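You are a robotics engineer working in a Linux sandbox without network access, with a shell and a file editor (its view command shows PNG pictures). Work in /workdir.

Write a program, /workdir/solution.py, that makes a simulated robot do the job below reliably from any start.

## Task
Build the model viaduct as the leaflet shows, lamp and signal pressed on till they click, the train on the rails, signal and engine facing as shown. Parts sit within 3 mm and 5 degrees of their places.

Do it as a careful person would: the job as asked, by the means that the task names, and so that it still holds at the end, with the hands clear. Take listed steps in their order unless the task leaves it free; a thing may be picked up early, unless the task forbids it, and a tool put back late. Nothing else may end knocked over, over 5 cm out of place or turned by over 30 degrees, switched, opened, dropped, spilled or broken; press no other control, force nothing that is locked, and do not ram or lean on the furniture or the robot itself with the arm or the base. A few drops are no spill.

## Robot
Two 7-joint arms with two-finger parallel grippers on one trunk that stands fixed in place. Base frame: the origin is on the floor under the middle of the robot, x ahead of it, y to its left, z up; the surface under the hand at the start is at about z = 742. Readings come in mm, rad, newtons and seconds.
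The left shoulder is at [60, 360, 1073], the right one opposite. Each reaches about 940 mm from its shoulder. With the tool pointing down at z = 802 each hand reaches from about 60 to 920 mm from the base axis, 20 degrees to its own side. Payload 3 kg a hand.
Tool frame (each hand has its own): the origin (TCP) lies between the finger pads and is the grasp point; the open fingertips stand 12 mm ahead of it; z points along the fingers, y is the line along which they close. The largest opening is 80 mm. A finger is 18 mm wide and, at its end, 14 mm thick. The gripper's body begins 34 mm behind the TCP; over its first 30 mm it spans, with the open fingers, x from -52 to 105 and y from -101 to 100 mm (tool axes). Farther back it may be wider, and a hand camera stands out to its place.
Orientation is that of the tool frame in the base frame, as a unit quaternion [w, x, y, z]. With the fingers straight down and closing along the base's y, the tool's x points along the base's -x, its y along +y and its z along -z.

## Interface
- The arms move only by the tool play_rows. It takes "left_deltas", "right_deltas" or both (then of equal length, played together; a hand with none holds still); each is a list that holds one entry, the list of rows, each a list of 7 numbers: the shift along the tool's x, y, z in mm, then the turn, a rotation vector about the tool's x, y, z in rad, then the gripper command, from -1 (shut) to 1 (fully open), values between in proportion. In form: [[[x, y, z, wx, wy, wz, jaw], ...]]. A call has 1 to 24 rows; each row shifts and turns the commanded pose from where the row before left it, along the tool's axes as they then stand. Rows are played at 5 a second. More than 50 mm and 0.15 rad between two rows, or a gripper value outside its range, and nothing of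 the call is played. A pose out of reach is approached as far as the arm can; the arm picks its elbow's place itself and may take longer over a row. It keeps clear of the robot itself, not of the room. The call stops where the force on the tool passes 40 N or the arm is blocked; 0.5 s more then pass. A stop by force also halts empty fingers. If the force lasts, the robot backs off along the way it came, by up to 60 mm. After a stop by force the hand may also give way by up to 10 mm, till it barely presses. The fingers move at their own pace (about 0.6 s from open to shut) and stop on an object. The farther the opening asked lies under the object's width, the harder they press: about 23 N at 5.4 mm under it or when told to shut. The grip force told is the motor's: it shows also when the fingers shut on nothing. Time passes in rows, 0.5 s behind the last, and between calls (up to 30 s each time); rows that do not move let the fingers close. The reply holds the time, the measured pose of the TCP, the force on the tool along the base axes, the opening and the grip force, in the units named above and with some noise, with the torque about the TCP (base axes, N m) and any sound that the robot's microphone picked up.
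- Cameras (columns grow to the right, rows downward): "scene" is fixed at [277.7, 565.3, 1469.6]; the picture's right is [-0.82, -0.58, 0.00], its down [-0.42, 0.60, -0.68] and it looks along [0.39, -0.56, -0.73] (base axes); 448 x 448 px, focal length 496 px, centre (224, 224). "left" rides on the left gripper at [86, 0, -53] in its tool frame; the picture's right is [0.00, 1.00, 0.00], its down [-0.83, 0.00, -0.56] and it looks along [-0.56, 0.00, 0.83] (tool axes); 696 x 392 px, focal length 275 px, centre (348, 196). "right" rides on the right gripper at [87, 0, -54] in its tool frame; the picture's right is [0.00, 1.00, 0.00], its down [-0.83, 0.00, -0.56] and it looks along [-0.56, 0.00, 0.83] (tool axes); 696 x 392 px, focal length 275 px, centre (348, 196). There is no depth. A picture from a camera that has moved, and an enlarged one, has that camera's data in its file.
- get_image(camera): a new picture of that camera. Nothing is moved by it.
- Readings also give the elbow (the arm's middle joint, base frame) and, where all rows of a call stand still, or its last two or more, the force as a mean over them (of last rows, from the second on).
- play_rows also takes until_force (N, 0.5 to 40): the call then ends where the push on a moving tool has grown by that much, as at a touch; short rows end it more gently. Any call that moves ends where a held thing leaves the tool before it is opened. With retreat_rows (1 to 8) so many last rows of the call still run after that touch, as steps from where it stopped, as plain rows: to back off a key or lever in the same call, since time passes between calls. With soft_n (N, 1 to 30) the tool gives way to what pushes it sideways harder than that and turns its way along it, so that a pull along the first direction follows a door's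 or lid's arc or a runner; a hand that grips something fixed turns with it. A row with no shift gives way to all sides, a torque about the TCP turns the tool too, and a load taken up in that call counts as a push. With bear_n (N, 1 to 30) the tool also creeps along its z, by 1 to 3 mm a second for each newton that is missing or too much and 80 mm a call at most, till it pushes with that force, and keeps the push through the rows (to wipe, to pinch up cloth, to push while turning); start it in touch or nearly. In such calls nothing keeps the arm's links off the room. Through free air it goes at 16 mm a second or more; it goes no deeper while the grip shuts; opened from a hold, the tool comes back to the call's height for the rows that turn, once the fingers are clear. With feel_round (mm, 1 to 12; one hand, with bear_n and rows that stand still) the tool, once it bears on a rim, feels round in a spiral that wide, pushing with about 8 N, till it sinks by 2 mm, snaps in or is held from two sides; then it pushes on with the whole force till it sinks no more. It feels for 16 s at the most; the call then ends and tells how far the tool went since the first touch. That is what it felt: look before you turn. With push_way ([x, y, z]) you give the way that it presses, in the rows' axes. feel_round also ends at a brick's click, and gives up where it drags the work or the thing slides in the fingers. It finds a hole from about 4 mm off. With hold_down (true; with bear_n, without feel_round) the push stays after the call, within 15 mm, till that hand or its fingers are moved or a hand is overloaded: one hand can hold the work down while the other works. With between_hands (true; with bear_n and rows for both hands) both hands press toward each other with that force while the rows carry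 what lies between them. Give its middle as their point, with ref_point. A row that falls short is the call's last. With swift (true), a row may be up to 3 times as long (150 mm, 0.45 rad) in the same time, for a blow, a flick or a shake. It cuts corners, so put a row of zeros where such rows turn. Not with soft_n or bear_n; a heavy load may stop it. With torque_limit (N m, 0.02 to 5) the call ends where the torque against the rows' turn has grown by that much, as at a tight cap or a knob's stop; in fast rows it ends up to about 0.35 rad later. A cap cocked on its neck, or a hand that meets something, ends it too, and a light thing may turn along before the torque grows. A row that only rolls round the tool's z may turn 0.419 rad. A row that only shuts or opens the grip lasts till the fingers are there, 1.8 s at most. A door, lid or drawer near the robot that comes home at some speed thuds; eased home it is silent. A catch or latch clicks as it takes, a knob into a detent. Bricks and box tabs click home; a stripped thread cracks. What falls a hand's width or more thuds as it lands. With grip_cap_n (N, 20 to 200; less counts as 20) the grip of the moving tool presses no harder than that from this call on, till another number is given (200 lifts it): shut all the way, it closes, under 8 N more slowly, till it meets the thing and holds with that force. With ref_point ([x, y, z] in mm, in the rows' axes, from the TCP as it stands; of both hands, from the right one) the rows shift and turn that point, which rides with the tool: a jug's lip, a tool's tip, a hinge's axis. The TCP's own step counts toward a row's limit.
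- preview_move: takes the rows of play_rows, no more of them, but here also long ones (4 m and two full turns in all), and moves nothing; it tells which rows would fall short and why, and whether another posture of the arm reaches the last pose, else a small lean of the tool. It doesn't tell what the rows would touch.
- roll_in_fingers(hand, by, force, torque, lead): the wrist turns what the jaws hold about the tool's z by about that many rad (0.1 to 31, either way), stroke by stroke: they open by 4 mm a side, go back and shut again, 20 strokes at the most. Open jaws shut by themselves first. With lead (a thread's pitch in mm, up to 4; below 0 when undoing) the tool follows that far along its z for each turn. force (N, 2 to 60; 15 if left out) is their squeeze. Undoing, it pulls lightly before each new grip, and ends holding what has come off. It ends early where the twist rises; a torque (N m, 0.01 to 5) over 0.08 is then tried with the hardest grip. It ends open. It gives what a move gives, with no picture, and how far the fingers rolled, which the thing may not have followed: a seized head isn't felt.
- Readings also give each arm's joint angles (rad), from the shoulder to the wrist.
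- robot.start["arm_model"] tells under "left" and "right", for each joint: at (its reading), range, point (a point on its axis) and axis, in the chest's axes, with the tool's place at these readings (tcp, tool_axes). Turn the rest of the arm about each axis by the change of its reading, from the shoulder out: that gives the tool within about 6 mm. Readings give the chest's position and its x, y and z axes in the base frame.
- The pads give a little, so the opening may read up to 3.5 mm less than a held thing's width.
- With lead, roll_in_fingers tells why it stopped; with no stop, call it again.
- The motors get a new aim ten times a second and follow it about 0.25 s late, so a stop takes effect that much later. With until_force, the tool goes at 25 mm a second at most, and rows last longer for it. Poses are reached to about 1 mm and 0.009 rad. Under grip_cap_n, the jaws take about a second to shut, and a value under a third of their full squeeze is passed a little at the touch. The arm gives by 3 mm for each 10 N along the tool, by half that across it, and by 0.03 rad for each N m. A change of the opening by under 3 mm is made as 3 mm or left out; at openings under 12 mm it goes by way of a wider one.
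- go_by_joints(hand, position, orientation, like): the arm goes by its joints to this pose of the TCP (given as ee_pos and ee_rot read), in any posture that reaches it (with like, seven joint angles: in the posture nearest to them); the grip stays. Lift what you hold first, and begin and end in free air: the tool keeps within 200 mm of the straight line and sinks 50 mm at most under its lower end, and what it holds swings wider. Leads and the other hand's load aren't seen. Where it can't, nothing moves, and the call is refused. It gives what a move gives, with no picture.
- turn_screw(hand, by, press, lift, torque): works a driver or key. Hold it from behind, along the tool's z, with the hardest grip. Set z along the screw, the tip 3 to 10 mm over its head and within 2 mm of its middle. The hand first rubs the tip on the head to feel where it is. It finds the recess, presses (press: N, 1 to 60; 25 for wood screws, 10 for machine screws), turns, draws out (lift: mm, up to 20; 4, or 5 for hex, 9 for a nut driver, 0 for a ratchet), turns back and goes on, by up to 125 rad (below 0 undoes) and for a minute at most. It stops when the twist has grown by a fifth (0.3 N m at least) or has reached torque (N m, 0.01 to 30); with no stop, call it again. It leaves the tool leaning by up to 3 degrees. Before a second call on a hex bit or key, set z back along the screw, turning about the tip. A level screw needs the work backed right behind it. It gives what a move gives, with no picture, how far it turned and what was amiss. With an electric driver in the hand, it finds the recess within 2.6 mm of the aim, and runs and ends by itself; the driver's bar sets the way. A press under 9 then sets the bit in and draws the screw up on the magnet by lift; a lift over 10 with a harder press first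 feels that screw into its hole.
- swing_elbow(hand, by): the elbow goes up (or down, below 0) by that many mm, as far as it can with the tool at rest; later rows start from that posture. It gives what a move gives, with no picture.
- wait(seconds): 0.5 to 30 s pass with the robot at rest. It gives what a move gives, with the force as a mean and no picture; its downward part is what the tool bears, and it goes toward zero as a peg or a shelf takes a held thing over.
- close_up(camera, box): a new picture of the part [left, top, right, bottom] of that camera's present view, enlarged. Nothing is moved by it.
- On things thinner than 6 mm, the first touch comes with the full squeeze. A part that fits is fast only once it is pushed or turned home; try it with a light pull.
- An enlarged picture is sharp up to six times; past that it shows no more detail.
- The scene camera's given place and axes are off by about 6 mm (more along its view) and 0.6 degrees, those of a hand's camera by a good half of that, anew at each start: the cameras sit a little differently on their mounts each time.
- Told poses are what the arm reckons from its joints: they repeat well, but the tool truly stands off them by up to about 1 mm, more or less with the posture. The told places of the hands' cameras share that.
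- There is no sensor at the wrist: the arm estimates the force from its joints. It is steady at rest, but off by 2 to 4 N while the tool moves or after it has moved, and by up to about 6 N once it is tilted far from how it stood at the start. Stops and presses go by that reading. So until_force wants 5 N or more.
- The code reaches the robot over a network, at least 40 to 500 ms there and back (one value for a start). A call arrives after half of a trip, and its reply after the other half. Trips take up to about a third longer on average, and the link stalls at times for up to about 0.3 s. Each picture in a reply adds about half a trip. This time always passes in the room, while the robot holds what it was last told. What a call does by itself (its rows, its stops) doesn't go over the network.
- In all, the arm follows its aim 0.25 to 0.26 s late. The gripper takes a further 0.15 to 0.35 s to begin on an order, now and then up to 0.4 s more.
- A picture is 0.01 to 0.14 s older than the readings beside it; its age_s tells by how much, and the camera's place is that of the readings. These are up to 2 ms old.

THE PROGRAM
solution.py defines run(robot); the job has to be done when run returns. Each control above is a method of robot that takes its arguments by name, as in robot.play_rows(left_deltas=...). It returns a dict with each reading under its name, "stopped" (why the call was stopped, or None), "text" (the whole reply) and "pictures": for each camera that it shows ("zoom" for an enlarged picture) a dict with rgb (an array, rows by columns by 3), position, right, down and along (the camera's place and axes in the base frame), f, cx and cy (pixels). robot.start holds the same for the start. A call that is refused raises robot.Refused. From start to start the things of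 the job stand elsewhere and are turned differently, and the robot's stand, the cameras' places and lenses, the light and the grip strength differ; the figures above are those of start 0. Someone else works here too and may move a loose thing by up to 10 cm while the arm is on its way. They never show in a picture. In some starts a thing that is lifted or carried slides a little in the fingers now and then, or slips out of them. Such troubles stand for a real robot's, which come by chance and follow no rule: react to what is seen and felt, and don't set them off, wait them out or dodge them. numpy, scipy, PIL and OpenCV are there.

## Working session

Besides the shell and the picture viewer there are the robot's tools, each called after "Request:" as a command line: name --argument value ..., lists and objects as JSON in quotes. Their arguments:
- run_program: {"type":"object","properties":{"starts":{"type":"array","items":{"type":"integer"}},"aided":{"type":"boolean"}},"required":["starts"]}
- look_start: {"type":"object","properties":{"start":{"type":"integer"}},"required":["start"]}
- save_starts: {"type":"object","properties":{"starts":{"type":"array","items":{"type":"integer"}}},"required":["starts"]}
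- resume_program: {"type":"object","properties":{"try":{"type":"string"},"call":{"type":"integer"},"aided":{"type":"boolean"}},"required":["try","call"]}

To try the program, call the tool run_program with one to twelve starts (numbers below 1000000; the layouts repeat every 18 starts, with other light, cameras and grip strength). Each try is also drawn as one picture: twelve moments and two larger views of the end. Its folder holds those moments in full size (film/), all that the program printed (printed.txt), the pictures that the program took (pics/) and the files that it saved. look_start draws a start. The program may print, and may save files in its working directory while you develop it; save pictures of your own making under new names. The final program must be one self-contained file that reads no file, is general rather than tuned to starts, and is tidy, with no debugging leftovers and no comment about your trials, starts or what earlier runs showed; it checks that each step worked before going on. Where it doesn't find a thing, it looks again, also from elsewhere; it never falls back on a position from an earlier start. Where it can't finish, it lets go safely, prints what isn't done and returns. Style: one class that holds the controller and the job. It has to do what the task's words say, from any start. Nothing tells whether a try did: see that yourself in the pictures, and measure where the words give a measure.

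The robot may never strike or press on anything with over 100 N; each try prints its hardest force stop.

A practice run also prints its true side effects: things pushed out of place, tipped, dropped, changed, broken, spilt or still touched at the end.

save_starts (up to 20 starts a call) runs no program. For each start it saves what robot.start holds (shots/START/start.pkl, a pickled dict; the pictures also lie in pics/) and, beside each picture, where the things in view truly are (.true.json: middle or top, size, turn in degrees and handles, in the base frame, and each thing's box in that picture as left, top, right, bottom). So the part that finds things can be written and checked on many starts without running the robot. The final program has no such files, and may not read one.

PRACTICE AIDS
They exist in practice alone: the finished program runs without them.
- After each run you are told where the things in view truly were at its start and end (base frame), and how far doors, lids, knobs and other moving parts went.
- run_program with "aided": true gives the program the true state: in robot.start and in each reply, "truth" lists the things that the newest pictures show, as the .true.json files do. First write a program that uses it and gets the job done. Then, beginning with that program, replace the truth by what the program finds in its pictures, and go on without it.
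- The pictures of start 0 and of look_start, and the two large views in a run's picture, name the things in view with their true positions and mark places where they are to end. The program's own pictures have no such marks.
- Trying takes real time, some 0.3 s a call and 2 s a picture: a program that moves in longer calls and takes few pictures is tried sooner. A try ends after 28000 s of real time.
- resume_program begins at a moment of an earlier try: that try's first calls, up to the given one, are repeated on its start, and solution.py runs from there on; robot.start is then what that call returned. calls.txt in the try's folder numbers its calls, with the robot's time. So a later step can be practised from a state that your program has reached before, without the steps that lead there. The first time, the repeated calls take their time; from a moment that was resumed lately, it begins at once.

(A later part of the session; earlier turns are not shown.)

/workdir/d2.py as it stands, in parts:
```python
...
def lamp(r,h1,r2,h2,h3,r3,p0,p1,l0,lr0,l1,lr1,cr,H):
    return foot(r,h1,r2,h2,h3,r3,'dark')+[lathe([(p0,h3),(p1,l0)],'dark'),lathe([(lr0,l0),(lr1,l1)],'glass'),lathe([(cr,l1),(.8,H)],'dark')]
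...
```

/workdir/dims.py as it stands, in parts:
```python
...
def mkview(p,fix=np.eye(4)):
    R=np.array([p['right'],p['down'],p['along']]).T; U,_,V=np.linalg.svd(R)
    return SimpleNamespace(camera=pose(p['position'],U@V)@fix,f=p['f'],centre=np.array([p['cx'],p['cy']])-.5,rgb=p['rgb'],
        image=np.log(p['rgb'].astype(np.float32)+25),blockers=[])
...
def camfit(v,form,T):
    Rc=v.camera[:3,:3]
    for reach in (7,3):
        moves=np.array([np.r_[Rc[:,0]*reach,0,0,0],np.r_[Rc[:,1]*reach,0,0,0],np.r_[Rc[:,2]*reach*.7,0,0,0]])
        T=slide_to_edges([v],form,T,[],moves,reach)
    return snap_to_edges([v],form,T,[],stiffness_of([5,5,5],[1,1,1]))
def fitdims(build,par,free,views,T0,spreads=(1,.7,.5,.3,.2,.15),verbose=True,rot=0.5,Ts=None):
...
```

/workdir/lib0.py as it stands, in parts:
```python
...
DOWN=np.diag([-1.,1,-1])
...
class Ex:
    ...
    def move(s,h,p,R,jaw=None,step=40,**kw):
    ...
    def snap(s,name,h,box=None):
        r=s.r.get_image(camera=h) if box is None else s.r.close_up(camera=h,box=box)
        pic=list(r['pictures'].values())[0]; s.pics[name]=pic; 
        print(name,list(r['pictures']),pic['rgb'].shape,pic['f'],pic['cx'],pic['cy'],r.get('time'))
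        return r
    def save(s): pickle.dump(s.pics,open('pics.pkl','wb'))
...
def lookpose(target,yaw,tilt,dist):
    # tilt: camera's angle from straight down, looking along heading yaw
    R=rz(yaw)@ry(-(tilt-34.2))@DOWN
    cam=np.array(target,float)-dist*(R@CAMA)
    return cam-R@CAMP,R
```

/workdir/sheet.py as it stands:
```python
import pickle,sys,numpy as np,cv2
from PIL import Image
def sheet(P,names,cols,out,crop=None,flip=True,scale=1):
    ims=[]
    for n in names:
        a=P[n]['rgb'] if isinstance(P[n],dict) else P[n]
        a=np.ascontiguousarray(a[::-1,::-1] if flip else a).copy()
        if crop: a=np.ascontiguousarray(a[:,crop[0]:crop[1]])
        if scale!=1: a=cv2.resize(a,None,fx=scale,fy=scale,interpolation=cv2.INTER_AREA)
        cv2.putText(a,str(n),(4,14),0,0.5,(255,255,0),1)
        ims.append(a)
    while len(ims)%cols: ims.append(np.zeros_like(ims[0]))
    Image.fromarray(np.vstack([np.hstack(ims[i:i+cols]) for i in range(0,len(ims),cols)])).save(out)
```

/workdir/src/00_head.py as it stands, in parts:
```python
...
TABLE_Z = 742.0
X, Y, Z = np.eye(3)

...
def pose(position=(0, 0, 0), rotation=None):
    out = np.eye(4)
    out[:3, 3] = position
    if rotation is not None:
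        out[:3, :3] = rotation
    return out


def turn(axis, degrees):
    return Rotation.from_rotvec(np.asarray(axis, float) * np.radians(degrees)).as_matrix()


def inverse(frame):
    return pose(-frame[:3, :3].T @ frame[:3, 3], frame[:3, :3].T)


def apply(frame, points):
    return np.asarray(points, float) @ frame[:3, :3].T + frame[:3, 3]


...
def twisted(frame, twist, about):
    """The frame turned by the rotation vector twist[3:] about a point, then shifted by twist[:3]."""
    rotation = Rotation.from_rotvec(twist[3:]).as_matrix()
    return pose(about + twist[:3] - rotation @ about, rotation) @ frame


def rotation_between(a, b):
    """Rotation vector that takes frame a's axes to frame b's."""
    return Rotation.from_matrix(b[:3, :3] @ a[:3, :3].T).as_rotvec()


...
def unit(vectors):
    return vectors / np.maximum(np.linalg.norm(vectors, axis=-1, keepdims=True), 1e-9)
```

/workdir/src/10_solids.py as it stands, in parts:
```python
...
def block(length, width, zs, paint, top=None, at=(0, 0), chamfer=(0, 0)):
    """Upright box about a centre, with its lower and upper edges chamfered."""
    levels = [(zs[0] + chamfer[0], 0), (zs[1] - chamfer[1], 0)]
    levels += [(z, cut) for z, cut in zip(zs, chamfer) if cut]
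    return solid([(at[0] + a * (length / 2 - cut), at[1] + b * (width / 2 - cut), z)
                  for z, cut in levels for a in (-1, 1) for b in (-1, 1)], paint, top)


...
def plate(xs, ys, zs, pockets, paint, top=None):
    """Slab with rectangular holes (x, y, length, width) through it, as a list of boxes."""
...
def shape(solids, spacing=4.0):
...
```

View /workdir/v/a.png

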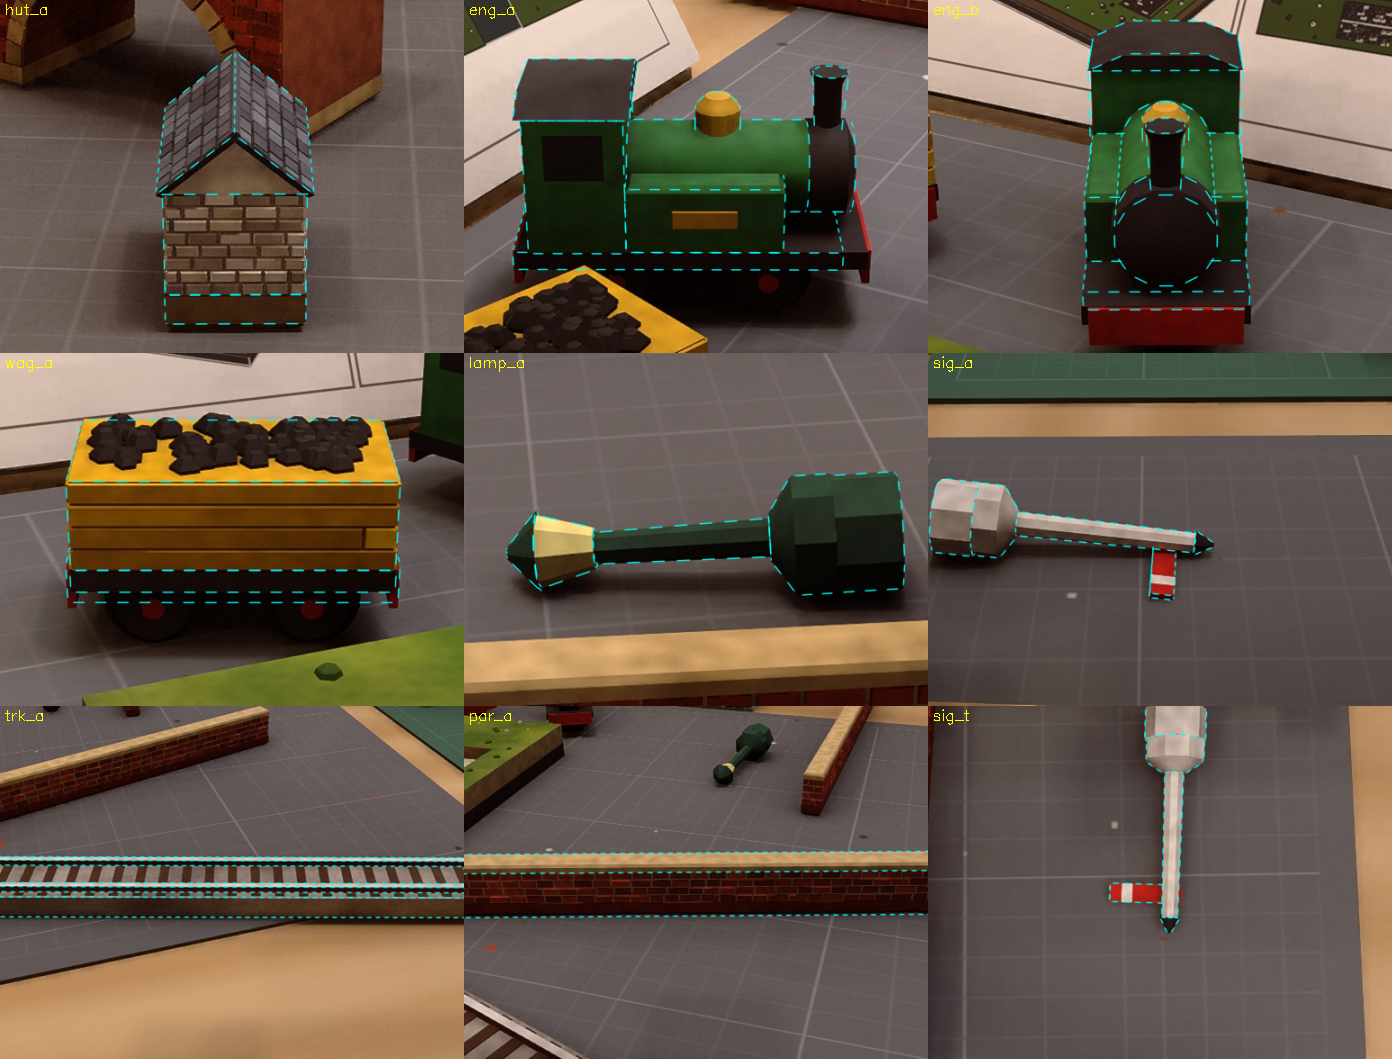

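```bash
cd /workdir; cat > src/40_arm.py <<'E'
# ---------------------------------------------------------------- the arm's reach

def make_arm(model, chest):
    """The joints of one arm in the base frame, at the readings that the robot gives with them."""
    return SimpleNamespace(at=np.array(model['at']), limits=np.array(model['range']),
                           points=apply(chest, model['point']), axes=unit(np.array(model['axis']) @ chest[:3, :3].T),
                           tool=chest @ pose(model['tcp'], np.array(model['tool_axes']).T))


def forward(arm, angles):
    """Joint points, joint axes and the tool's position and axes for rows of joint angles."""
    rotation = np.tile(np.eye(3), (len(angles), 1, 1))
    shift = np.zeros((len(angles), 3))
    points, axes = [], []
    for point, axis, change in zip(arm.points, arm.axes, (angles - arm.at).T):
        points.append(rotation @ point + shift)
        axes.append(rotation @ axis)
        cross = np.cross(np.eye(3), axis)
        change = change[:, None, None]
        rotation = rotation @ (np.eye(3) + np.sin(change) * cross + (1 - np.cos(change)) * (cross @ cross))
        shift = points[-1] - rotation @ point
    return np.stack(points, 1), np.stack(axes, 1), rotation @ arm.tool[:3, 3] + shift, rotation @ arm.tool[:3, :3]


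def solve_arm(arm, tools):
    """Elbow-up joint angles for tool poses, and the room (rad) left to the joint limits: below zero out of reach."""
    tools = np.asarray(tools)
    low, high = arm.limits.T.copy()
    low[3] = STRETCHED_ELBOW
    angles = np.tile(ELBOW_UP, (len(tools), 1))
    wrist = tools[:, :3, 3] - 200 * tools[:, :3, 2] - arm.points[0]
    own = forward(arm, angles[:1])[2][0] - arm.points[0]
    angles[:, 0] += (np.arctan2(wrist[:, 1], wrist[:, 0]) - np.arctan2(own[1], own[0])) * np.sign(arm.axes[0, 2])
    for step in range(30):
        points, axes, position, rotation = forward(arm, angles)
        lean = np.cross(rotation[:, :, 2], tools[:, :3, 2])
        error = np.hstack([(tools[:, :3, 3] - position) / 300, lean])
        tilting = axes - rotation[:, None, :, 2] * (axes @ rotation[:, :, 2:])
        jacobian = np.concatenate([np.cross(axes, position[:, None] - points) / 300, tilting], 2)[:, :6]
        ease = -angles[:, :6] * [0, 0, 0.4, 0, 0.03, 0] * (step < 22)
        error -= np.einsum('nji,nj->ni', jacobian, ease)
        gram = jacobian.transpose(0, 2, 1) @ jacobian + 0.003 * np.eye(6)
        change = ease + (jacobian @ np.linalg.solve(gram, error[..., None]))[..., 0]
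        angles[:, :6] = (angles[:, :6] + change.clip(-0.4, 0.4)).clip(low[:6], high[:6])
    points, axes, position, rotation = forward(arm, angles)
    sine = (np.cross(rotation[:, :, 0], tools[:, :3, 0]) * axes[:, 6]).sum(1)
    middle = (low[6] + high[6]) / 2
    roll = angles[:, 6] + np.arctan2(sine, (rotation[:, :, 0] * tools[:, :3, 0]).sum(1))
    angles[:, 6] = (roll - middle + np.pi) % (2 * np.pi) - np.pi + middle
    miss = np.linalg.norm(tools[:, :3, 3] - position, axis=1) + 100 * np.linalg.norm(
        tools[:, :3, 2] - rotation[:, :, 2], axis=1)
    room = np.minimum(angles - low, high - angles).min(1)
    return angles, np.where(miss < 2, room, -1.0), points


E
sed -i 's/^X, Y, Z = np.eye(3)/X, Y, Z = np.eye(3)\nELBOW_UP = np.array([0.0, 0.2, 0.0, 1.9, 0.0, 1.0, 0.0])\nSTRETCHED_ELBOW = 0.47/' src/00_head.py
cat > t_ik.py <<'E'
import pickle,time,re
for f in ('00_head','10_solids','30_fit','40_arm'): exec(open(f'/workdir/src/{f}.py').read())
np.set_printoptions(legacy='1.25',suppress=True,precision=2,linewidth=150)
st=pickle.load(open('shots/0/start.pkl','rb'))
chest=pose(st['chest position'],np.array(st['chest axes']).T)
D=np.diag([-1.,1,-1])
for h,s in (('left',1),('right',-1)):
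    arm=make_arm(st['arm_model'][h],chest)
    print(h,solve_arm(arm,[arm.tool])[:2],arm.at)
    for z in (760,800,880,950):
        out=[]
        for tilt in (-30,0,15,30,60,90):
            xs=np.arange(300,1100,5); T=[pose((x,360*s,z),turn(Y,-tilt)@D) for x in xs]
            t=time.time(); q,room,_=solve_arm(arm,T); ok=xs[room>0.1]; out.append((tilt,ok.min(),ok.max(),len(ok)==(ok.max()-ok.min())//5+1) if len(ok) else None)
        print(z,out,round(time.time()-t,3))
    print([ (y,round(solve_arm(arm,[pose((680,0,850),turn(Z,y)@D)])[1][0],2)) for y in range(-180,180,30)])
arm=make_arm(st['arm_model']['left'],chest)
print(solve_arm(arm,[pose((680,0,1000),turn(Y,-25)@D)])[0])
E
python3 t_ik.py
cat lib0.py > solution.py; cat >> solution.py <<'E'
def run(robot):
    e=Ex(robot)
    out=open('log.txt','w')
    import sys; so=sys.stdout; sys.stdout=out
    e.pics['start']=robot.start
    def look(name,h,t,yaw,tilt,dist,zoom):
        p,R=lookpose(t,yaw,tilt,dist)
        e.move(h,p,R); e.last=robot.wait(seconds=0.5)
        w,hh=348/zoom,196/zoom
        e.snap(name,h,[348-w,196-hh,348+w,196+hh] if zoom>1 else None); e.pics[name]['pose']=e.pose(h); e.pics[name]['q']=e.last[h+'_joint angles']; e.pics[name]['hand']=h
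    e.move('right',[400,-450,1080],DOWN)
    base=[t for t in robot.start['truth']['things'] if 'base' in t['name']][0] if isinstance(robot.start['truth'],dict) else [t for t in robot.start['truth'] if 'base' in t['name']][0]
    c=np.array(base['centre'])
    for h,s in (('left',1),('right',-1)):
        k=0
        for x,y in ((520,400),(760,400),(760,210),(520,210),(520,20),(760,20)):
            look(f's_{h}{k}',h,[x,y*s,742],0,12 if x<600 else 24,400,1.9); k+=1
        e.snap(f'wide_{h}',h)
        for k,(yaw,tilt,d) in enumerate(((0,34,330),(-70*s,34,300),(50*s,45,280),(-20*s,15,260))):
            look(f'c_{h}{k}',h,c,yaw,tilt,d,1.6)
        e.move(h,[400,450*s,1080],DOWN)
    e.save(); sys.stdout=so; out.close()
E
```

```text
left (array([[0.32, 0.31, 0.  , 1.64, 0.  , 1.19, 0.32]]), array([1.17])) [ 0.23  0.31  0.11  1.64 -0.04  1.19  0.34]
760 [(-30, 300, 745, True), (0, 370, 855, True), (15, 405, 900, True), (30, 600, 935, True), (60, 890, 940, True), None] 0.027
800 [(-30, 300, 745, True), (0, 385, 860, True), (15, 425, 910, True), (30, 560, 940, True), (60, 890, 955, True), None] 0.03
880 [(-30, 300, 750, True), (0, 395, 865, True), (15, 445, 915, True), (30, 480, 955, True), (60, 870, 980, True), None] 0.028
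950 [(-30, 300, 740, True), (0, 380, 860, True), (15, 440, 910, True), (30, 485, 955, True), (60, 835, 995, True), None] 0.028
[(-180, 0.95), (-150, 0.95), (-120, 0.95), (-90, 0.95), (-60, 0.95), (-30, 0.95), (0, 0.95), (30, 0.95), (60, 0.5), (90, -0.02), (120, -0.01), (150, 0.51)]
right (array([[-0.02, -0.13,  0.  ,  2.41, -0.  ,  0.87, -0.02]]), array([0.63])) [-0.03 -0.13  0.01  2.41  0.    0.87 -0.02]
760 [(-30, 300, 745, True), (0, 370, 855, True), (15, 405, 900, True), (30, 600, 935, True), (60, 890, 940, True), None] 0.025
800 [(-30, 300, 745, True), (0, 385, 860, True), (15, 425, 910, True), (30, 560, 940, True), (60, 890, 955, True), None] 0.027
880 [(-30, 300, 750, True), (0, 395, 865, True), (15, 445, 915, True), (30, 480, 955, True), (60, 870, 980, True), None] 0.026
950 [(-30, 300, 740, True), (0, 380, 860, True), (15, 440, 910, True), (30, 485, 955, True), (60, 835, 995, True), None] 0.026
[(-180, 0.95), (-150, 0.51), (-120, -0.02), (-90, -0.02), (-60, 0.5), (-30, 0.95), (0, 0.95), (30, 0.95), (60, 0.95), (90, 0.95), (120, 0.95), (150, 0.95)]
[[ 0.57  0.43 -0.02  1.79 -0.39  0.59  0.84]]
```

Request:
run_program --starts '[0,1,2,4,9,11,15,16]' --aided true

```text
start 0: the program ran to its end; ended at 77 s after 65 calls; force stops 0; side effects: none; picture: runs/007_start0/film.png
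truly, at the start (base frame, mm): scenic river base middle [643.0, -15.0, 750.0], turned -90.0 degrees; tall brick abutment middle [797.0, 299.0, 789.0], turned 100.0 degrees; brick pier middle [609.0, 278.0, 771.0], turned -57.0 degrees; long brick parapet middle [586.0, -254.0, 751.0], turned -73.0 degrees; tall brick abutment middle [744.0, 169.0, 789.0], turned 107.0 degrees; brick pier middle [754.0, 53.0, 771.0], turned -85.0 degrees; long brick parapet middle [750.0, -282.0, 751.0], turned -3.0 degrees; brick arch middle [463.0, 289.0, 762.0], turned 89.0 degrees; brick arch middle [462.0, 199.0, 761.0], turned 165.0 degrees; brick arch middle [663.0, 199.0, 762.0], turned 60.0 degrees; viaduct deck middle [528.0, -16.0, 753.0], turned -95.0 degrees; railway track middle [486.0, -277.0, 748.0], turned -108.0 degrees; model steam engine middle [751.0, -131.0, 762.0], turned -152.0 degrees; model coal wagon middle [741.0, -65.0, 756.0], turned -110.0 degrees; model lineside hut middle [585.0, 182.0, 757.0], turned 4.0 degrees; model lamp post middle [708.0, -238.0, 748.0], turned 172.0 degrees
truly, at the end (base frame, mm): scenic river base middle [643.0, -15.0, 750.0], turned -90.0 degrees; tall brick abutment middle [797.0, 299.0, 789.0], turned 100.0 degrees; brick pier middle [609.0, 278.0, 771.0], turned -57.0 degrees; long brick parapet middle [586.0, -254.0, 751.0], turned -73.0 degrees; tall brick abutment middle [744.0, 169.0, 789.0], turned 107.0 degrees; brick pier middle [754.0, 53.0, 771.0], turned -85.0 degrees; long brick parapet middle [750.0, -282.0, 751.0], turned -3.0 degrees; brick arch middle [463.0, 289.0, 762.0], turned 89.0 degrees; brick arch middle [663.0, 199.0, 762.0], turned 60.0 degrees; viaduct deck middle [528.0, -16.0, 753.0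], turned -95.0 degrees; railway track middle [486.0, -277.0, 748.0], turned -108.0 degrees; model steam engine middle [751.0, -131.0, 762.0], turned -152.0 degrees; model coal wagon middle [741.0, -65.0, 756.0], turned -110.0 degrees; model lineside hut middle [585.0, 182.0, 757.0], turned 4.0 degrees; model lamp post middle [708.0, -238.0, 748.0], turned 172.0 degrees; model railway signal middle [753.0, -344.0, 748.0], turned -93.0 degrees

start 1: the program ran to its end; ended at 93 s after 65 calls; force stops 0; side effects: none; picture: runs/007_start1/film.png
truly, at the start (base frame, mm): scenic river base middle [620.0, -82.0, 750.0], turned -86.0 degrees; tall brick abutment middle [733.0, 180.0, 789.0], turned -156.0 degrees; brick pier middle [729.0, 275.0, 771.0], turned 61.0 degrees; long brick parapet middle [565.0, -341.0, 751.0], turned -89.0 degrees; tall brick abutment middle [659.0, 207.0, 789.0], turned -148.0 degrees; brick pier middle [624.0, 104.0, 771.0], turned 24.0 degrees; long brick parapet middle [629.0, -335.0, 751.0], turned -85.0 degrees; brick arch middle [473.0, 259.0, 761.0], turned -29.0 degrees; brick arch middle [488.0, 166.0, 762.0], turned 42.0 degrees; brick arch middle [587.0, 210.0, 762.0], turned -86.0 degrees; viaduct deck middle [463.0, -63.0, 752.0], turned -68.0 degrees; railway track middle [514.0, -323.0, 748.0], turned -85.0 degrees; model steam engine middle [710.0, -389.0, 762.0], turned -139.0 degrees; model coal wagon middle [688.0, -317.0, 756.0], turned -170.0 degrees; model lineside hut middle [734.0, 35.0, 757.0], turned -25.0 degrees; model lamp post middle [781.0, -419.0, 748.0], turned -71.0 degrees
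truly, at the end (base frame, mm): scenic river base middle [620.0, -82.0, 750.0], turned -86.0 degrees; tall brick abutment middle [733.0, 180.0, 789.0], turned -156.0 degrees; brick pier middle [729.0, 275.0, 771.0], turned 61.0 degrees; long brick parapet middle [565.0, -341.0, 751.0], turned -89.0 degrees; tall brick abutment middle [659.0, 207.0, 789.0], turned -148.0 degrees; brick pier middle [624.0, 104.0, 771.0], turned 24.0 degrees; long brick parapet middle [629.0, -335.0, 751.0], turned -85.0 degrees; brick arch middle [587.0, 210.0, 762.0], turned -86.0 degrees; viaduct deck middle [463.0, -63.0, 752.0], turned -68.0 degrees; railway track middle [514.0, -323.0, 748.0], turned -85.0 degrees; model steam engine middle [710.0, -389.0, 762.0], turned -139.0 degrees; model coal wagon middle [688.0, -317.0, 756.0], turned -170.0 degrees; model lineside hut middle [734.0, 35.0, 757.0], turned -25.0 degrees; model lamp post middle [781.0, -419.0, 748.0], turned -71.0 degrees; model railway signal middle [702.0, -38.0, 748.0], turned 148.0 degrees; lower mould half middle [533.0, -545.0, 754.0], turned -86.0 degrees

start 2: the program ran to its end; ended at 76 s after 65 calls; force stops 0; side effects: none; picture: runs/007_start2/film.png
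truly, at the start (base frame, mm): scenic river base middle [743.0, -65.0, 750.0], turned -90.0 degrees; tall brick abutment middle [773.0, 170.0, 789.0], turned 5.0 degrees; brick pier middle [840.0, 78.0, 771.0], turned -19.0 degrees; long brick parapet middle [651.0, -338.0, 751.0], turned -89.0 degrees; tall brick abutment middle [867.0, 197.0, 789.0], turned 7.0 degrees; brick pier middle [907.0, 275.0, 771.0], turned 17.0 degrees; long brick parapet middle [686.0, -303.0, 751.0], turned -95.0 degrees; brick arch middle [683.0, 235.0, 762.0], turned -77.0 degrees; brick arch middle [562.0, 117.0, 761.0], turned -124.0 degrees; brick arch middle [785.0, 260.0, 762.0], turned 49.0 degrees; viaduct deck middle [559.0, -52.0, 752.0], turned -135.0 degrees; railway track middle [603.0, -325.0, 748.0], turned -91.0 degrees; model steam engine middle [851.0, -194.0, 762.0], turned 66.0 degrees; model coal wagon middle [783.0, -250.0, 756.0], turned 129.0 degrees; model lineside hut middle [677.0, 143.0, 757.0], turned -13.0 degrees; model lamp post middle [834.0, -293.0, 748.0], turned 86.0 degrees
truly, at the end (base frame, mm): scenic river base middle [743.0, -65.0, 750.0], turned -90.0 degrees; tall brick abutment middle [773.0, 170.0, 789.0], turned 5.0 degrees; brick pier middle [840.0, 78.0, 771.0], turned -19.0 degrees; long brick parapet middle [651.0, -338.0, 751.0], turned -89.0 degrees; tall brick abutment middle [867.0, 197.0, 789.0], turned 7.0 degrees; brick pier middle [907.0, 275.0, 771.0], turned 17.0 degrees; long brick parapet middle [686.0, -303.0, 751.0], turned -95.0 degrees; brick arch middle [683.0, 235.0, 762.0], turned -77.0 degrees; brick arch middle [562.0, 117.0, 761.0], turned -124.0 degrees; brick arch middle [785.0, 260.0, 762.0], turned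 49.0 degrees; viaduct deck middle [559.0, -52.0, 752.0], turned -135.0 degrees; railway track middle [603.0, -325.0, 748.0], turned -91.0 degrees; model steam engine middle [851.0, -194.0, 762.0], turned 66.0 degrees; model coal wagon middle [783.0, -250.0, 756.0], turned 129.0 degrees; model lineside hut middle [677.0, 143.0, 757.0], turned -13.0 degrees; model lamp post middle [834.0, -293.0, 748.0], turned 86.0 degrees

start 4: the program ran to its end; ended at 93 s after 65 calls; force stops 0; side effects: none; picture: runs/007_start4/film.png
truly, at the start (base frame, mm): scenic river base middle [640.0, 75.0, 750.0], turned 93.0 degrees; tall brick abutment middle [773.0, 371.0, 789.0], turned -140.0 degrees; brick pier middle [743.0, 238.0, 771.0], turned 174.0 degrees; long brick parapet middle [530.0, -180.0, 751.0], turned -98.0 degrees; tall brick abutment middle [608.0, 457.0, 789.0], turned 85.0 degrees; brick pier middle [688.0, 369.0, 771.0], turned -44.0 degrees; long brick parapet middle [648.0, -170.0, 751.0], turned -86.0 degrees; brick arch middle [508.0, 410.0, 762.0], turned -87.0 degrees; brick arch middle [509.0, 302.0, 762.0], turned 106.0 degrees; brick arch middle [601.0, 365.0, 762.0], turned -79.0 degrees; viaduct deck middle [521.0, 83.0, 753.0], turned -91.0 degrees; railway track middle [471.0, -167.0, 748.0], turned -89.0 degrees; model steam engine middle [590.0, -294.0, 762.0], turned -4.0 degrees; model coal wagon middle [689.0, -261.0, 756.0], turned 83.0 degrees; model lineside hut middle [686.0, 287.0, 757.0], turned 19.0 degrees; model lamp post middle [773.0, 46.0, 750.0], turned 180.0 degrees
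truly, at the end (base frame, mm): scenic river base middle [640.0, 75.0, 750.0], turned 93.0 degrees; tall brick abutment middle [773.0, 371.0, 789.0], turned -140.0 degrees; brick pier middle [743.0, 238.0, 771.0], turned 174.0 degrees; long brick parapet middle [530.0, -180.0, 751.0], turned -98.0 degrees; tall brick abutment middle [608.0, 457.0, 789.0], turned 85.0 degrees; brick pier middle [688.0, 369.0, 771.0], turned -44.0 degrees; long brick parapet middle [648.0, -170.0, 751.0], turned -86.0 degrees; brick arch middle [508.0, 410.0, 762.0], turned -87.0 degrees; brick arch middle [509.0, 302.0, 762.0], turned 106.0 degrees; brick arch middle [601.0, 365.0, 762.0], turned -79.0 degrees; viaduct deck middle [521.0, 83.0, 753.0], turned -91.0 degrees; railway track middle [471.0, -167.0, 748.0], turned -89.0 degrees; model steam engine middle [590.0, -294.0, 762.0], turned -4.0 degrees; model coal wagon middle [689.0, -261.0, 756.0], turned 83.0 degrees; model lineside hut middle [686.0, 287.0, 757.0], turned 19.0 degrees; model lamp post middle [773.0, 46.0, 750.0], turned 180.0 degrees

start 9: the program ran to its end; ended at 77 s after 65 calls; force stops 0; side effects: none; picture: runs/007_start9/film.png
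truly, at the start (base frame, mm): scenic river base middle [743.0, -65.0, 750.0], turned -90.0 degrees; tall brick abutment middle [885.0, 247.0, 789.0], turned 54.0 degrees; brick pier middle [768.0, 134.0, 771.0], turned -102.0 degrees; long brick parapet middle [674.0, -361.0, 751.0], turned 93.0 degrees; tall brick abutment middle [742.0, 210.0, 789.0], turned -154.0 degrees; brick pier middle [819.0, 213.0, 771.0], turned 159.0 degrees; long brick parapet middle [786.0, -406.0, 751.0], turned -173.0 degrees; brick arch middle [571.0, 251.0, 761.0], turned -9.0 degrees; brick arch middle [651.0, 156.0, 762.0], turned -31.0 degrees; brick arch middle [714.0, 294.0, 762.0], turned -169.0 degrees; viaduct deck middle [632.0, -43.0, 753.0], turned -93.0 degrees; railway track middle [618.0, -307.0, 748.0], turned -83.0 degrees; model steam engine middle [850.0, -169.0, 762.0], turned 113.0 degrees; model coal wagon middle [809.0, -256.0, 756.0], turned 173.0 degrees; model lineside hut middle [563.0, 105.0, 757.0], turned -111.0 degrees; model lamp post middle [734.0, -248.0, 748.0], turned -62.0 degrees
truly, at the end (base frame, mm): scenic river base middle [743.0, -65.0, 750.0], turned -90.0 degrees; tall brick abutment middle [885.0, 247.0, 789.0], turned 54.0 degrees; brick pier middle [768.0, 134.0, 771.0], turned -102.0 degrees; long brick parapet middle [674.0, -361.0, 751.0], turned 93.0 degrees; tall brick abutment middle [742.0, 210.0, 789.0], turned -154.0 degrees; brick pier middle [819.0, 213.0, 771.0], turned 159.0 degrees; long brick parapet middle [786.0, -406.0, 751.0], turned -173.0 degrees; brick arch middle [571.0, 251.0, 761.0], turned -9.0 degrees; brick arch middle [651.0, 156.0, 762.0], turned -31.0 degrees; brick arch middle [714.0, 294.0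, 762.0], turned -169.0 degrees; viaduct deck middle [632.0, -43.0, 753.0], turned -93.0 degrees; railway track middle [618.0, -307.0, 748.0], turned -83.0 degrees; model steam engine middle [850.0, -169.0, 762.0], turned 113.0 degrees; model coal wagon middle [809.0, -256.0, 756.0], turned 173.0 degrees; model lineside hut middle [563.0, 105.0, 757.0], turned -111.0 degrees; model lamp post middle [734.0, -248.0, 748.0], turned -62.0 degrees

start 11: the program ran to its end; ended at 72 s after 65 calls; force stops 0; side effects: none; picture: runs/007_start11/film.png
truly, at the start (base frame, mm): scenic river base middle [685.0, 95.0, 750.0], turned -95.0 degrees; tall brick abutment middle [664.0, 299.0, 789.0], turned -167.0 degrees; brick pier middle [735.0, 304.0, 771.0], turned -170.0 degrees; long brick parapet middle [605.0, -68.0, 751.0], turned 0.0 degrees; tall brick abutment middle [803.0, 287.0, 789.0], turned -146.0 degrees; brick pier middle [768.0, 388.0, 771.0], turned -71.0 degrees; long brick parapet middle [639.0, -200.0, 751.0], turned -28.0 degrees; brick arch middle [511.0, 430.0, 762.0], turned 71.0 degrees; brick arch middle [572.0, 354.0, 762.0], turned 0.0 degrees; brick arch middle [680.0, 383.0, 762.0], turned -46.0 degrees; viaduct deck middle [563.0, 85.0, 753.0], turned -90.0 degrees; railway track middle [511.0, -192.0, 747.0], turned -101.0 degrees; model steam engine middle [808.0, -295.0, 761.0], turned -113.0 degrees; model coal wagon middle [803.0, -113.0, 756.0], turned -99.0 degrees; model lineside hut middle [796.0, -52.0, 757.0], turned -126.0 degrees; model lamp post middle [575.0, -106.0, 748.0], turned 118.0 degrees
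truly, at the end (base frame, mm): scenic river base middle [685.0, 95.0, 750.0], turned -95.0 degrees; tall brick abutment middle [664.0, 299.0, 789.0], turned -167.0 degrees; brick pier middle [735.0, 304.0, 771.0], turned -170.0 degrees; long brick parapet middle [605.0, -68.0, 751.0], turned 0.0 degrees; tall brick abutment middle [803.0, 287.0, 789.0], turned -146.0 degrees; brick pier middle [768.0, 388.0, 771.0], turned -71.0 degrees; long brick parapet middle [639.0, -200.0, 751.0], turned -28.0 degrees; brick arch middle [511.0, 430.0, 762.0], turned 71.0 degrees; brick arch middle [572.0, 354.0, 762.0], turned 0.0 degrees; brick arch middle [680.0, 383.0, 762.0], turned -46.0 degrees; viaduct deck middle [563.0, 85.0, 753.0], turned -90.0 degrees; railway track middle [511.0, -192.0, 747.0], turned -101.0 degrees; model steam engine middle [808.0, -295.0, 761.0], turned -113.0 degrees; model coal wagon middle [803.0, -113.0, 756.0], turned -99.0 degrees; model lineside hut middle [796.0, -52.0, 757.0], turned -126.0 degrees; model lamp post middle [575.0, -106.0, 748.0], turned 118.0 degrees

start 15: the program ran to its end; ended at 84 s after 65 calls; force stops 0; side effects: none; picture: runs/007_start15/film.png
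truly, at the start (base frame, mm): scenic river base middle [693.0, -65.0, 750.0], turned -90.0 degrees; tall brick abutment middle [766.0, 249.0, 789.0], turned -46.0 degrees; brick pier middle [603.0, 250.0, 771.0], turned -146.0 degrees; long brick parapet middle [619.0, -302.0, 751.0], turned -88.0 degrees; tall brick abutment middle [504.0, 273.0, 788.0], turned 13.0 degrees; brick pier middle [636.0, 150.0, 771.0], turned 160.0 degrees; long brick parapet middle [650.0, -330.0, 751.0], turned -90.0 degrees; brick arch middle [708.0, 120.0, 762.0], turned 176.0 degrees; brick arch middle [566.0, 137.0, 762.0], turned -98.0 degrees; brick arch middle [685.0, 233.0, 762.0], turned -99.0 degrees; viaduct deck middle [540.0, -42.0, 753.0], turned -109.0 degrees; railway track middle [550.0, -331.0, 748.0], turned -105.0 degrees; model steam engine middle [808.0, -354.0, 762.0], turned 58.0 degrees; model coal wagon middle [732.0, -293.0, 756.0], turned -26.0 degrees; model lineside hut middle [795.0, -3.0, 757.0], turned 177.0 degrees; model lamp post middle [702.0, -354.0, 748.0], turned 83.0 degrees
truly, at the end (base frame, mm): scenic river base middle [693.0, -65.0, 750.0], turned -90.0 degrees; tall brick abutment middle [766.0, 249.0, 789.0], turned -46.0 degrees; brick pier middle [603.0, 250.0, 771.0], turned -146.0 degrees; long brick parapet middle [619.0, -302.0, 751.0], turned -88.0 degrees; tall brick abutment middle [504.0, 273.0, 788.0], turned 13.0 degrees; brick pier middle [636.0, 150.0, 771.0], turned 160.0 degrees; long brick parapet middle [650.0, -330.0, 751.0], turned -90.0 degrees; brick arch middle [708.0, 120.0, 762.0], turned 176.0 degrees; brick arch middle [566.0, 137.0, 762.0], turned -98.0 degrees; brick arch middle [685.0, 233.0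, 762.0], turned -99.0 degrees; viaduct deck middle [540.0, -42.0, 753.0], turned -109.0 degrees; railway track middle [550.0, -331.0, 748.0], turned -105.0 degrees; model steam engine middle [808.0, -354.0, 762.0], turned 58.0 degrees; model coal wagon middle [732.0, -293.0, 756.0], turned -26.0 degrees; model lineside hut middle [795.0, -3.0, 757.0], turned 177.0 degrees; model lamp post middle [702.0, -354.0, 748.0], turned 83.0 degrees

start 16: the program ran to its end; ended at 83 s after 65 calls; force stops 0; side effects: none; picture: runs/007_start16/film.png
truly, at the start (base frame, mm): scenic river base middle [628.0, -70.0, 750.0], turned -92.0 degrees; tall brick abutment middle [746.0, 246.0, 789.0], turned 117.0 degrees; brick pier middle [681.0, 148.0, 771.0], turned 162.0 degrees; long brick parapet middle [558.0, -337.0, 751.0], turned -83.0 degrees; tall brick abutment middle [611.0, 112.0, 789.0], turned 19.0 degrees; brick pier middle [604.0, 277.0, 771.0], turned -77.0 degrees; long brick parapet middle [689.0, -268.0, 751.0], turned -179.0 degrees; brick arch middle [497.0, 291.0, 762.0], turned 21.0 degrees; brick arch middle [479.0, 139.0, 761.0], turned 6.0 degrees; brick arch middle [603.0, 196.0, 762.0], turned -117.0 degrees; viaduct deck middle [513.0, -65.0, 753.0], turned -90.0 degrees; railway track middle [503.0, -325.0, 748.0], turned -91.0 degrees; model steam engine middle [742.0, -114.0, 762.0], turned -58.0 degrees; model coal wagon middle [703.0, -401.0, 756.0], turned 107.0 degrees; model lineside hut middle [745.0, 182.0, 757.0], turned -104.0 degrees; model lamp post middle [747.0, -41.0, 748.0], turned 75.0 degrees
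truly, at the end (base frame, mm): scenic river base middle [628.0, -70.0, 750.0], turned -92.0 degrees; tall brick abutment middle [746.0, 246.0, 789.0], turned 117.0 degrees; brick pier middle [681.0, 148.0, 771.0], turned 162.0 degrees; long brick parapet middle [558.0, -337.0, 751.0], turned -83.0 degrees; tall brick abutment middle [611.0, 112.0, 789.0], turned 19.0 degrees; brick pier middle [604.0, 277.0, 771.0], turned -77.0 degrees; long brick parapet middle [689.0, -268.0, 751.0], turned -179.0 degrees; brick arch middle [497.0, 291.0, 762.0], turned 21.0 degrees; brick arch middle [479.0, 139.0, 761.0], turned 6.0 degrees; brick arch middle [603.0, 196.0, 762.0], turned -117.0 degrees; viaduct deck middle [513.0, -65.0, 753.0], turned -90.0 degrees; railway track middle [503.0, -325.0, 748.0], turned -91.0 degrees; model steam engine middle [742.0, -114.0, 762.0], turned -58.0 degrees; model coal wagon middle [703.0, -401.0, 756.0], turned 107.0 degrees; model lineside hut middle [745.0, 182.0, 757.0], turned -104.0 degrees; model lamp post middle [747.0, -41.0, 748.0], turned 75.0 degrees
```

```bash
cd /workdir
python3 - <<'E'
from sheet import *
np.set_printoptions(legacy='1.25',suppress=True,precision=2,linewidth=150)
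P=pickle.load(open('/workdir/runs/007_start11/pics.pkl','rb'))
sheet(P,[f's_left{k}' for k in range(6)]+[f's_right{k}' for k in range(6)],3,'v/a.png',scale=.67)
for f in ('00_head','10_solids','30_fit','40_arm'): exec(open(f'/workdir/src/{f}.py').read())
st=P['start']; chest=pose(st['chest position'],np.array(st['chest axes']).T)
for n in ['s_left0','s_left2','s_left4','s_left5','c_left1','c_left2','s_right1','s_right4','c_right1','c_right2','c_right3']:
    p=P[n]; arm=make_arm(st['arm_model'][p['hand']],chest); print(n,np.array(p['q']),solve_arm(arm,[pose(*p['pose'])])[0][0])
E
```

```text
s_left0 [-0.02 -0.07 -0.06  2.16 -0.04  1.44 -0.07] [-0.08 -0.07  0.    2.16 -0.03  1.44 -0.07]
s_left2 [0.18 0.38 0.06 1.59 0.03 1.34 0.23] [0.23 0.38 0.   1.59 0.05 1.34 0.21]
s_left4 [0.36 0.23 0.25 1.8  0.16 1.44 0.57] [0.59 0.22 0.   1.79 0.21 1.45 0.53]
s_left5 [ 0.37  0.65  0.17  1.19 -0.01  1.47  0.52] [0.48 0.64 0.   1.19 0.08 1.48 0.47]
c_left1 [ 0.08  0.38  0.24  1.9  -0.13  0.87 -0.83] [ 0.31  0.37 -0.    1.9  -0.01  0.87 -0.9 ]
c_left2 [ 0.68  0.5  -0.11  1.81 -0.19  0.83  1.59] [ 0.6   0.5  -0.01  1.81 -0.25  0.83  1.63]
s_right1 [-0.01  0.33 -0.06  1.67  0.01  1.32 -0.07] [-0.06  0.33 -0.    1.67 -0.01  1.32 -0.06]
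s_right4 [0.37 0.23 0.24 1.79 0.17 1.44 0.56] [0.58 0.23 0.   1.79 0.21 1.45 0.53]
c_right1 [ 0.3   0.64  0.34  1.5  -0.24  1.04 -0.52] [ 0.57  0.62 -0.    1.51 -0.    1.02 -0.65]
c_right2 [ 0.85  0.93 -0.08  1.06 -0.13  1.18  1.72] [ 0.81  0.92 -0.01  1.06 -0.19  1.18  1.75]
c_right3 [ 0.63  1.24  0.12  0.45 -0.07  1.63  0.76] [0.66 1.22 0.   0.48 0.04 1.61 0.74]
```

View /workdir/v/a.png

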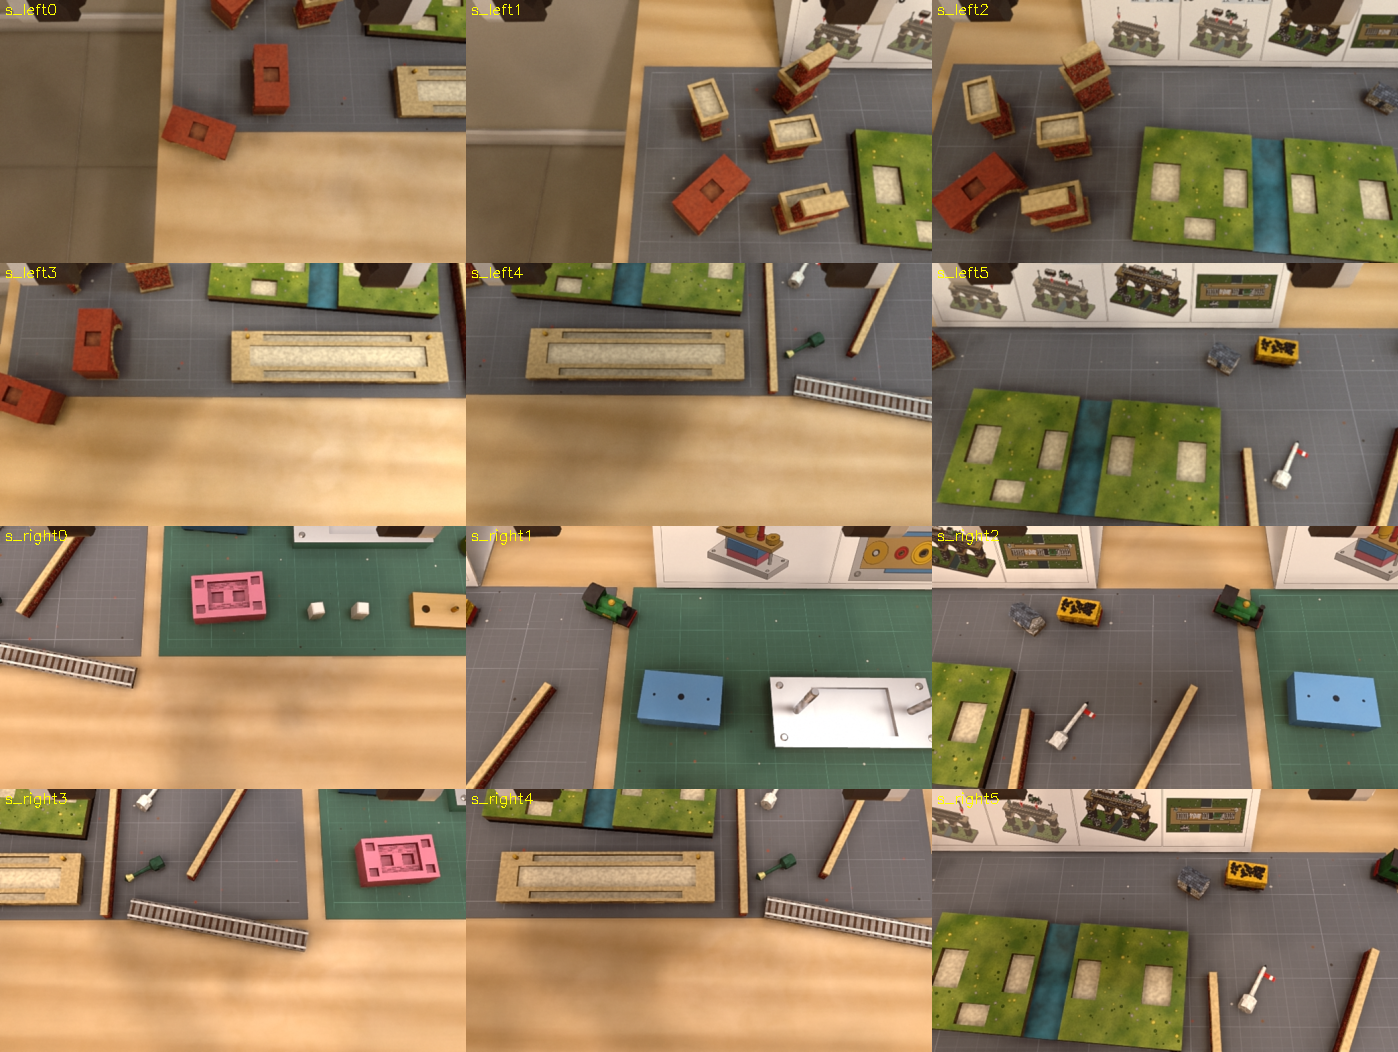

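```bash
cd /workdir; cat > d3.py <<'E'
from dims import *
from sheet import sheet
np.set_printoptions(legacy='1.25',suppress=True,precision=2,linewidth=170)
def base(L,W,z0,h0,h,r,px,pl,pw,ax,al,hx,hy,hl,hw,fl,wz):
    pk=lambda s:[(s*px,0,pl,pw),(s*ax,0,al,pw)]
    return [block(L,W,(z0,h0),'black'),box((-L/2,-r),(-W/2,W/2),(h0,fl),'earth','cream'),box((r,L/2),(-W/2,W/2),(h0,fl),'earth','cream'),box((-r,r),(-W/2,W/2),(h0,wz),'water'),
      *plate((-L/2,-r),(-W/2,W/2),(fl,h),pk(-1)+[(hx,hy,hl,hw)],'earth','grass'),*plate((r,L/2),(-W/2,W/2),(fl,h),pk(1),'earth','grass')]
par=dict(L=270,W=120,z0=0,h0=6,h=14,r=18,px=35,pl=24.8,pw=40.8,ax=107,al=28.8,hx=-70,hy=-44,hl=30.8,hw=20.8,fl=8,wz=6.3)
form=shape(base(**par))
for s in (0,1,2,4,9,11,15,16):
    P=pickle.load(open(f'runs/007_start{s}/pics.pkl','rb'))
    tr=P['start']['truth']; tr=tr['things'] if isinstance(tr,dict) else tr
    b=[t for t in tr if 'base' in t['name']][0]; T0=pose((*b['centre'][:2],742),turn(Z,b['yaw']))
    for h in ('left','right'):
        vs=[mkview(P[f'c_{h}{k}']) for k in range(4)]
        if s in (0,9) and h=='left': fitdims(base,par,['z0','h0','fl','wz','pl','pw','al','hl','hw','W'],vs,T0)
        fits=[camfit(v,form,T0) for v in vs]
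        rel=[inverse(v.camera)@f[0] for v,f in zip(vs,fits)]
        def res(x):
            M=twisted(np.eye(4),x[:6],np.zeros(3)); B=pose(x[6:9],turn(Z,x[9])); out=[]
            for v,r in zip(vs,rel):
                r=r.copy(); r[2,3]*=1+x[10]
                W=v.camera@M@r; out+=[*(W[:3,3]-B[:3,3]),*(rotation_between(B,W)*300)]
            return np.r_[out,x[10]*FS]
        for FS in (1e4,):
            o=least_squares(res,np.r_[np.zeros(6),T0[:3,3],b['yaw'],0]); x=o.x
            print(s,h,'sup',np.array([f[1] for f in fits]),'mount',x[:3],np.degrees(x[3:6]),'base',x[6:10]-np.r_[T0[:3,3],b['yaw']],'f',round(x[10],4),'rms',o.fun[:-1].reshape(-1,6).std(0))
E
python3 d3.py
```

```text
base z0=-1.64(±0.1) h0=5.17(±0.1) fl=8.33 wz=6.24 pl=24.73 pw=40.86 al=28.76 hl=30.74(±0.1) hw=20.71 W=120.32
   support [0.99, 0.98, 0.99, 0.97] dpos [(2.7, -0.7, -7.9), (1.1, -3.6, -7.6), (2.6, 2.9, -7.0), (-0.2, -0.8, -7.9)]
0 left sup [0.97 0.98 0.98 0.97] mount [ 0.61  1.27 -8.64] [-0.23 -0.19  0.29] base [-0.29 -1.07  1.19 -0.31] f -0.0 rms [0.12 0.11 0.14 0.39 0.78 0.12]
0 right sup [0.95 0.98 0.95 0.93] mount [-1.46  2.95  1.24] [ 0.3   0.35 -0.3 ] base [ 1.29 -0.26  1.67  0.6 ] f -0.0 rms [0.05 0.18 0.31 0.73 0.55 0.23]
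1 left sup [0.87 0.8  0.85 0.87] mount [ 3.84 -0.42  3.37] [ 0.23 -0.29  0.33] base [-0.15 -0.08  0.58 -0.96] f -0.0 rms [0.09 0.13 0.2  0.14 0.14 0.19]
1 right sup [0.88 0.86 0.83 0.86] mount [ 0.44  0.45 -2.07] [-0.01  0.43 -0.34] base [-0.1   0.34 -0.03  0.03] f -0.0 rms [0.09 0.11 0.22 0.63 1.24 0.29]
2 left sup [0.92 0.94 0.93 0.94] mount [ 3.17  0.16 -0.99] [0.27 0.1  0.49] base [-0.8  -0.12  2.14 -0.34] f -0.0 rms [0.07 0.21 0.25 0.21 0.3  0.17]
2 right sup [0.91 0.93 0.88 0.84] mount [ 2.7  -3.71  3.22] [ 0.31  0.41 -0.27] base [-1.25  0.34  0.68  0.36] f -0.0 rms [0.08 0.11 0.25 0.46 0.78 0.25]
4 left sup [0.97 0.98 0.98 0.97] mount [ 0.16 -1.16  5.64] [0.12 0.06 0.31] base [-0.03 -1.13  1.69 -0.91] f -0.0 rms [0.03 0.08 0.18 0.51 0.58 0.1 ]
4 right sup [0.91 0.93 0.88 0.92] mount [-2.31  0.47  1.29] [ 0.3   0.27 -0.11] base [-0.2  -0.81  0.46  0.03] f -0.0 rms [0.05 0.18 0.28 0.66 0.76 0.2 ]
base z0=-1.14(±0.1) h0=4.93(±0.1) fl=8.81 wz=6.53 pl=24.82 pw=40.83 al=28.85 hl=30.81(±0.1) hw=20.84 W=120.00
   support [0.97, 0.98, 0.98, 0.98] dpos [(-3.3, -1.0, 1.4), (-2.6, 2.1, 1.4), (-1.7, -2.4, 1.0), (-2.4, -1.9, 1.2)]
9 left sup [0.95 0.97 0.94 0.96] mount [0.86 2.12 1.36] [ 0.   -0.   -0.02] base [-0.98 -0.07  1.68 -0.28] f 0.0 rms [0.09 0.06 0.14 0.18 0.29 0.08]
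9 right sup [0.96 0.99 0.97 0.94] mount [ 4.13 -2.81  2.74] [-0.23 -0.23  0.39] base [-1.36 -0.22  0.09 -0.74] f 0.0 rms [0.08 0.2  0.24 0.35 0.47 0.09]
11 left sup [0.88 0.83 0.85 0.89] mount [-2.19 -0.31  1.03] [ 0.09 -0.71  0.02] base [ 0.49 -0.72  1.11  0.03] f -0.0 rms [0.08 0.28 0.21 0.63 1.14 0.21]
11 right sup [0.9  0.94 0.91 0.92] mount [ 1.19 -3.49  1.51] [ 0.19 -0.24  0.11] base [ 0.21 -0.85  1.31  0.12] f -0.0 rms [0.05 0.13 0.12 0.4  0.38 0.21]
15 left sup [0.91 0.88 0.89 0.84] mount [-2.    2.69 -2.37] [ 0.05  0.08 -0.14] base [-0.11 -0.61  2.5   0.18] f 0.0 rms [0.13 0.2  0.05 0.31 0.65 0.43]
15 right sup [0.93 0.98 0.92 0.92] mount [-0.18 -2.42 -2.37] [ 0.07  0.42 -0.16] base [0.27 0.73 1.39 0.5 ] f -0.0 rms [0.13 0.1  0.19 0.51 0.99 0.22]
16 left sup [0.91 0.93 0.9  0.93] mount [ 3.01 -1.47 -0.97] [ 0.34 -0.39  0.61] base [-0.93  0.65  0.88 -0.35] f -0.0 rms [0.06 0.08 0.15 0.6  0.62 0.23]
16 right sup [0.93 0.97 0.93 0.93] mount [-1.35  1.18 -6.98] [-0.04  0.12 -0.21] base [-0.88 -0.12  0.12  0.79] f -0.0 rms [0.08 0.23 0.35 0.61 0.62 0.28]
```

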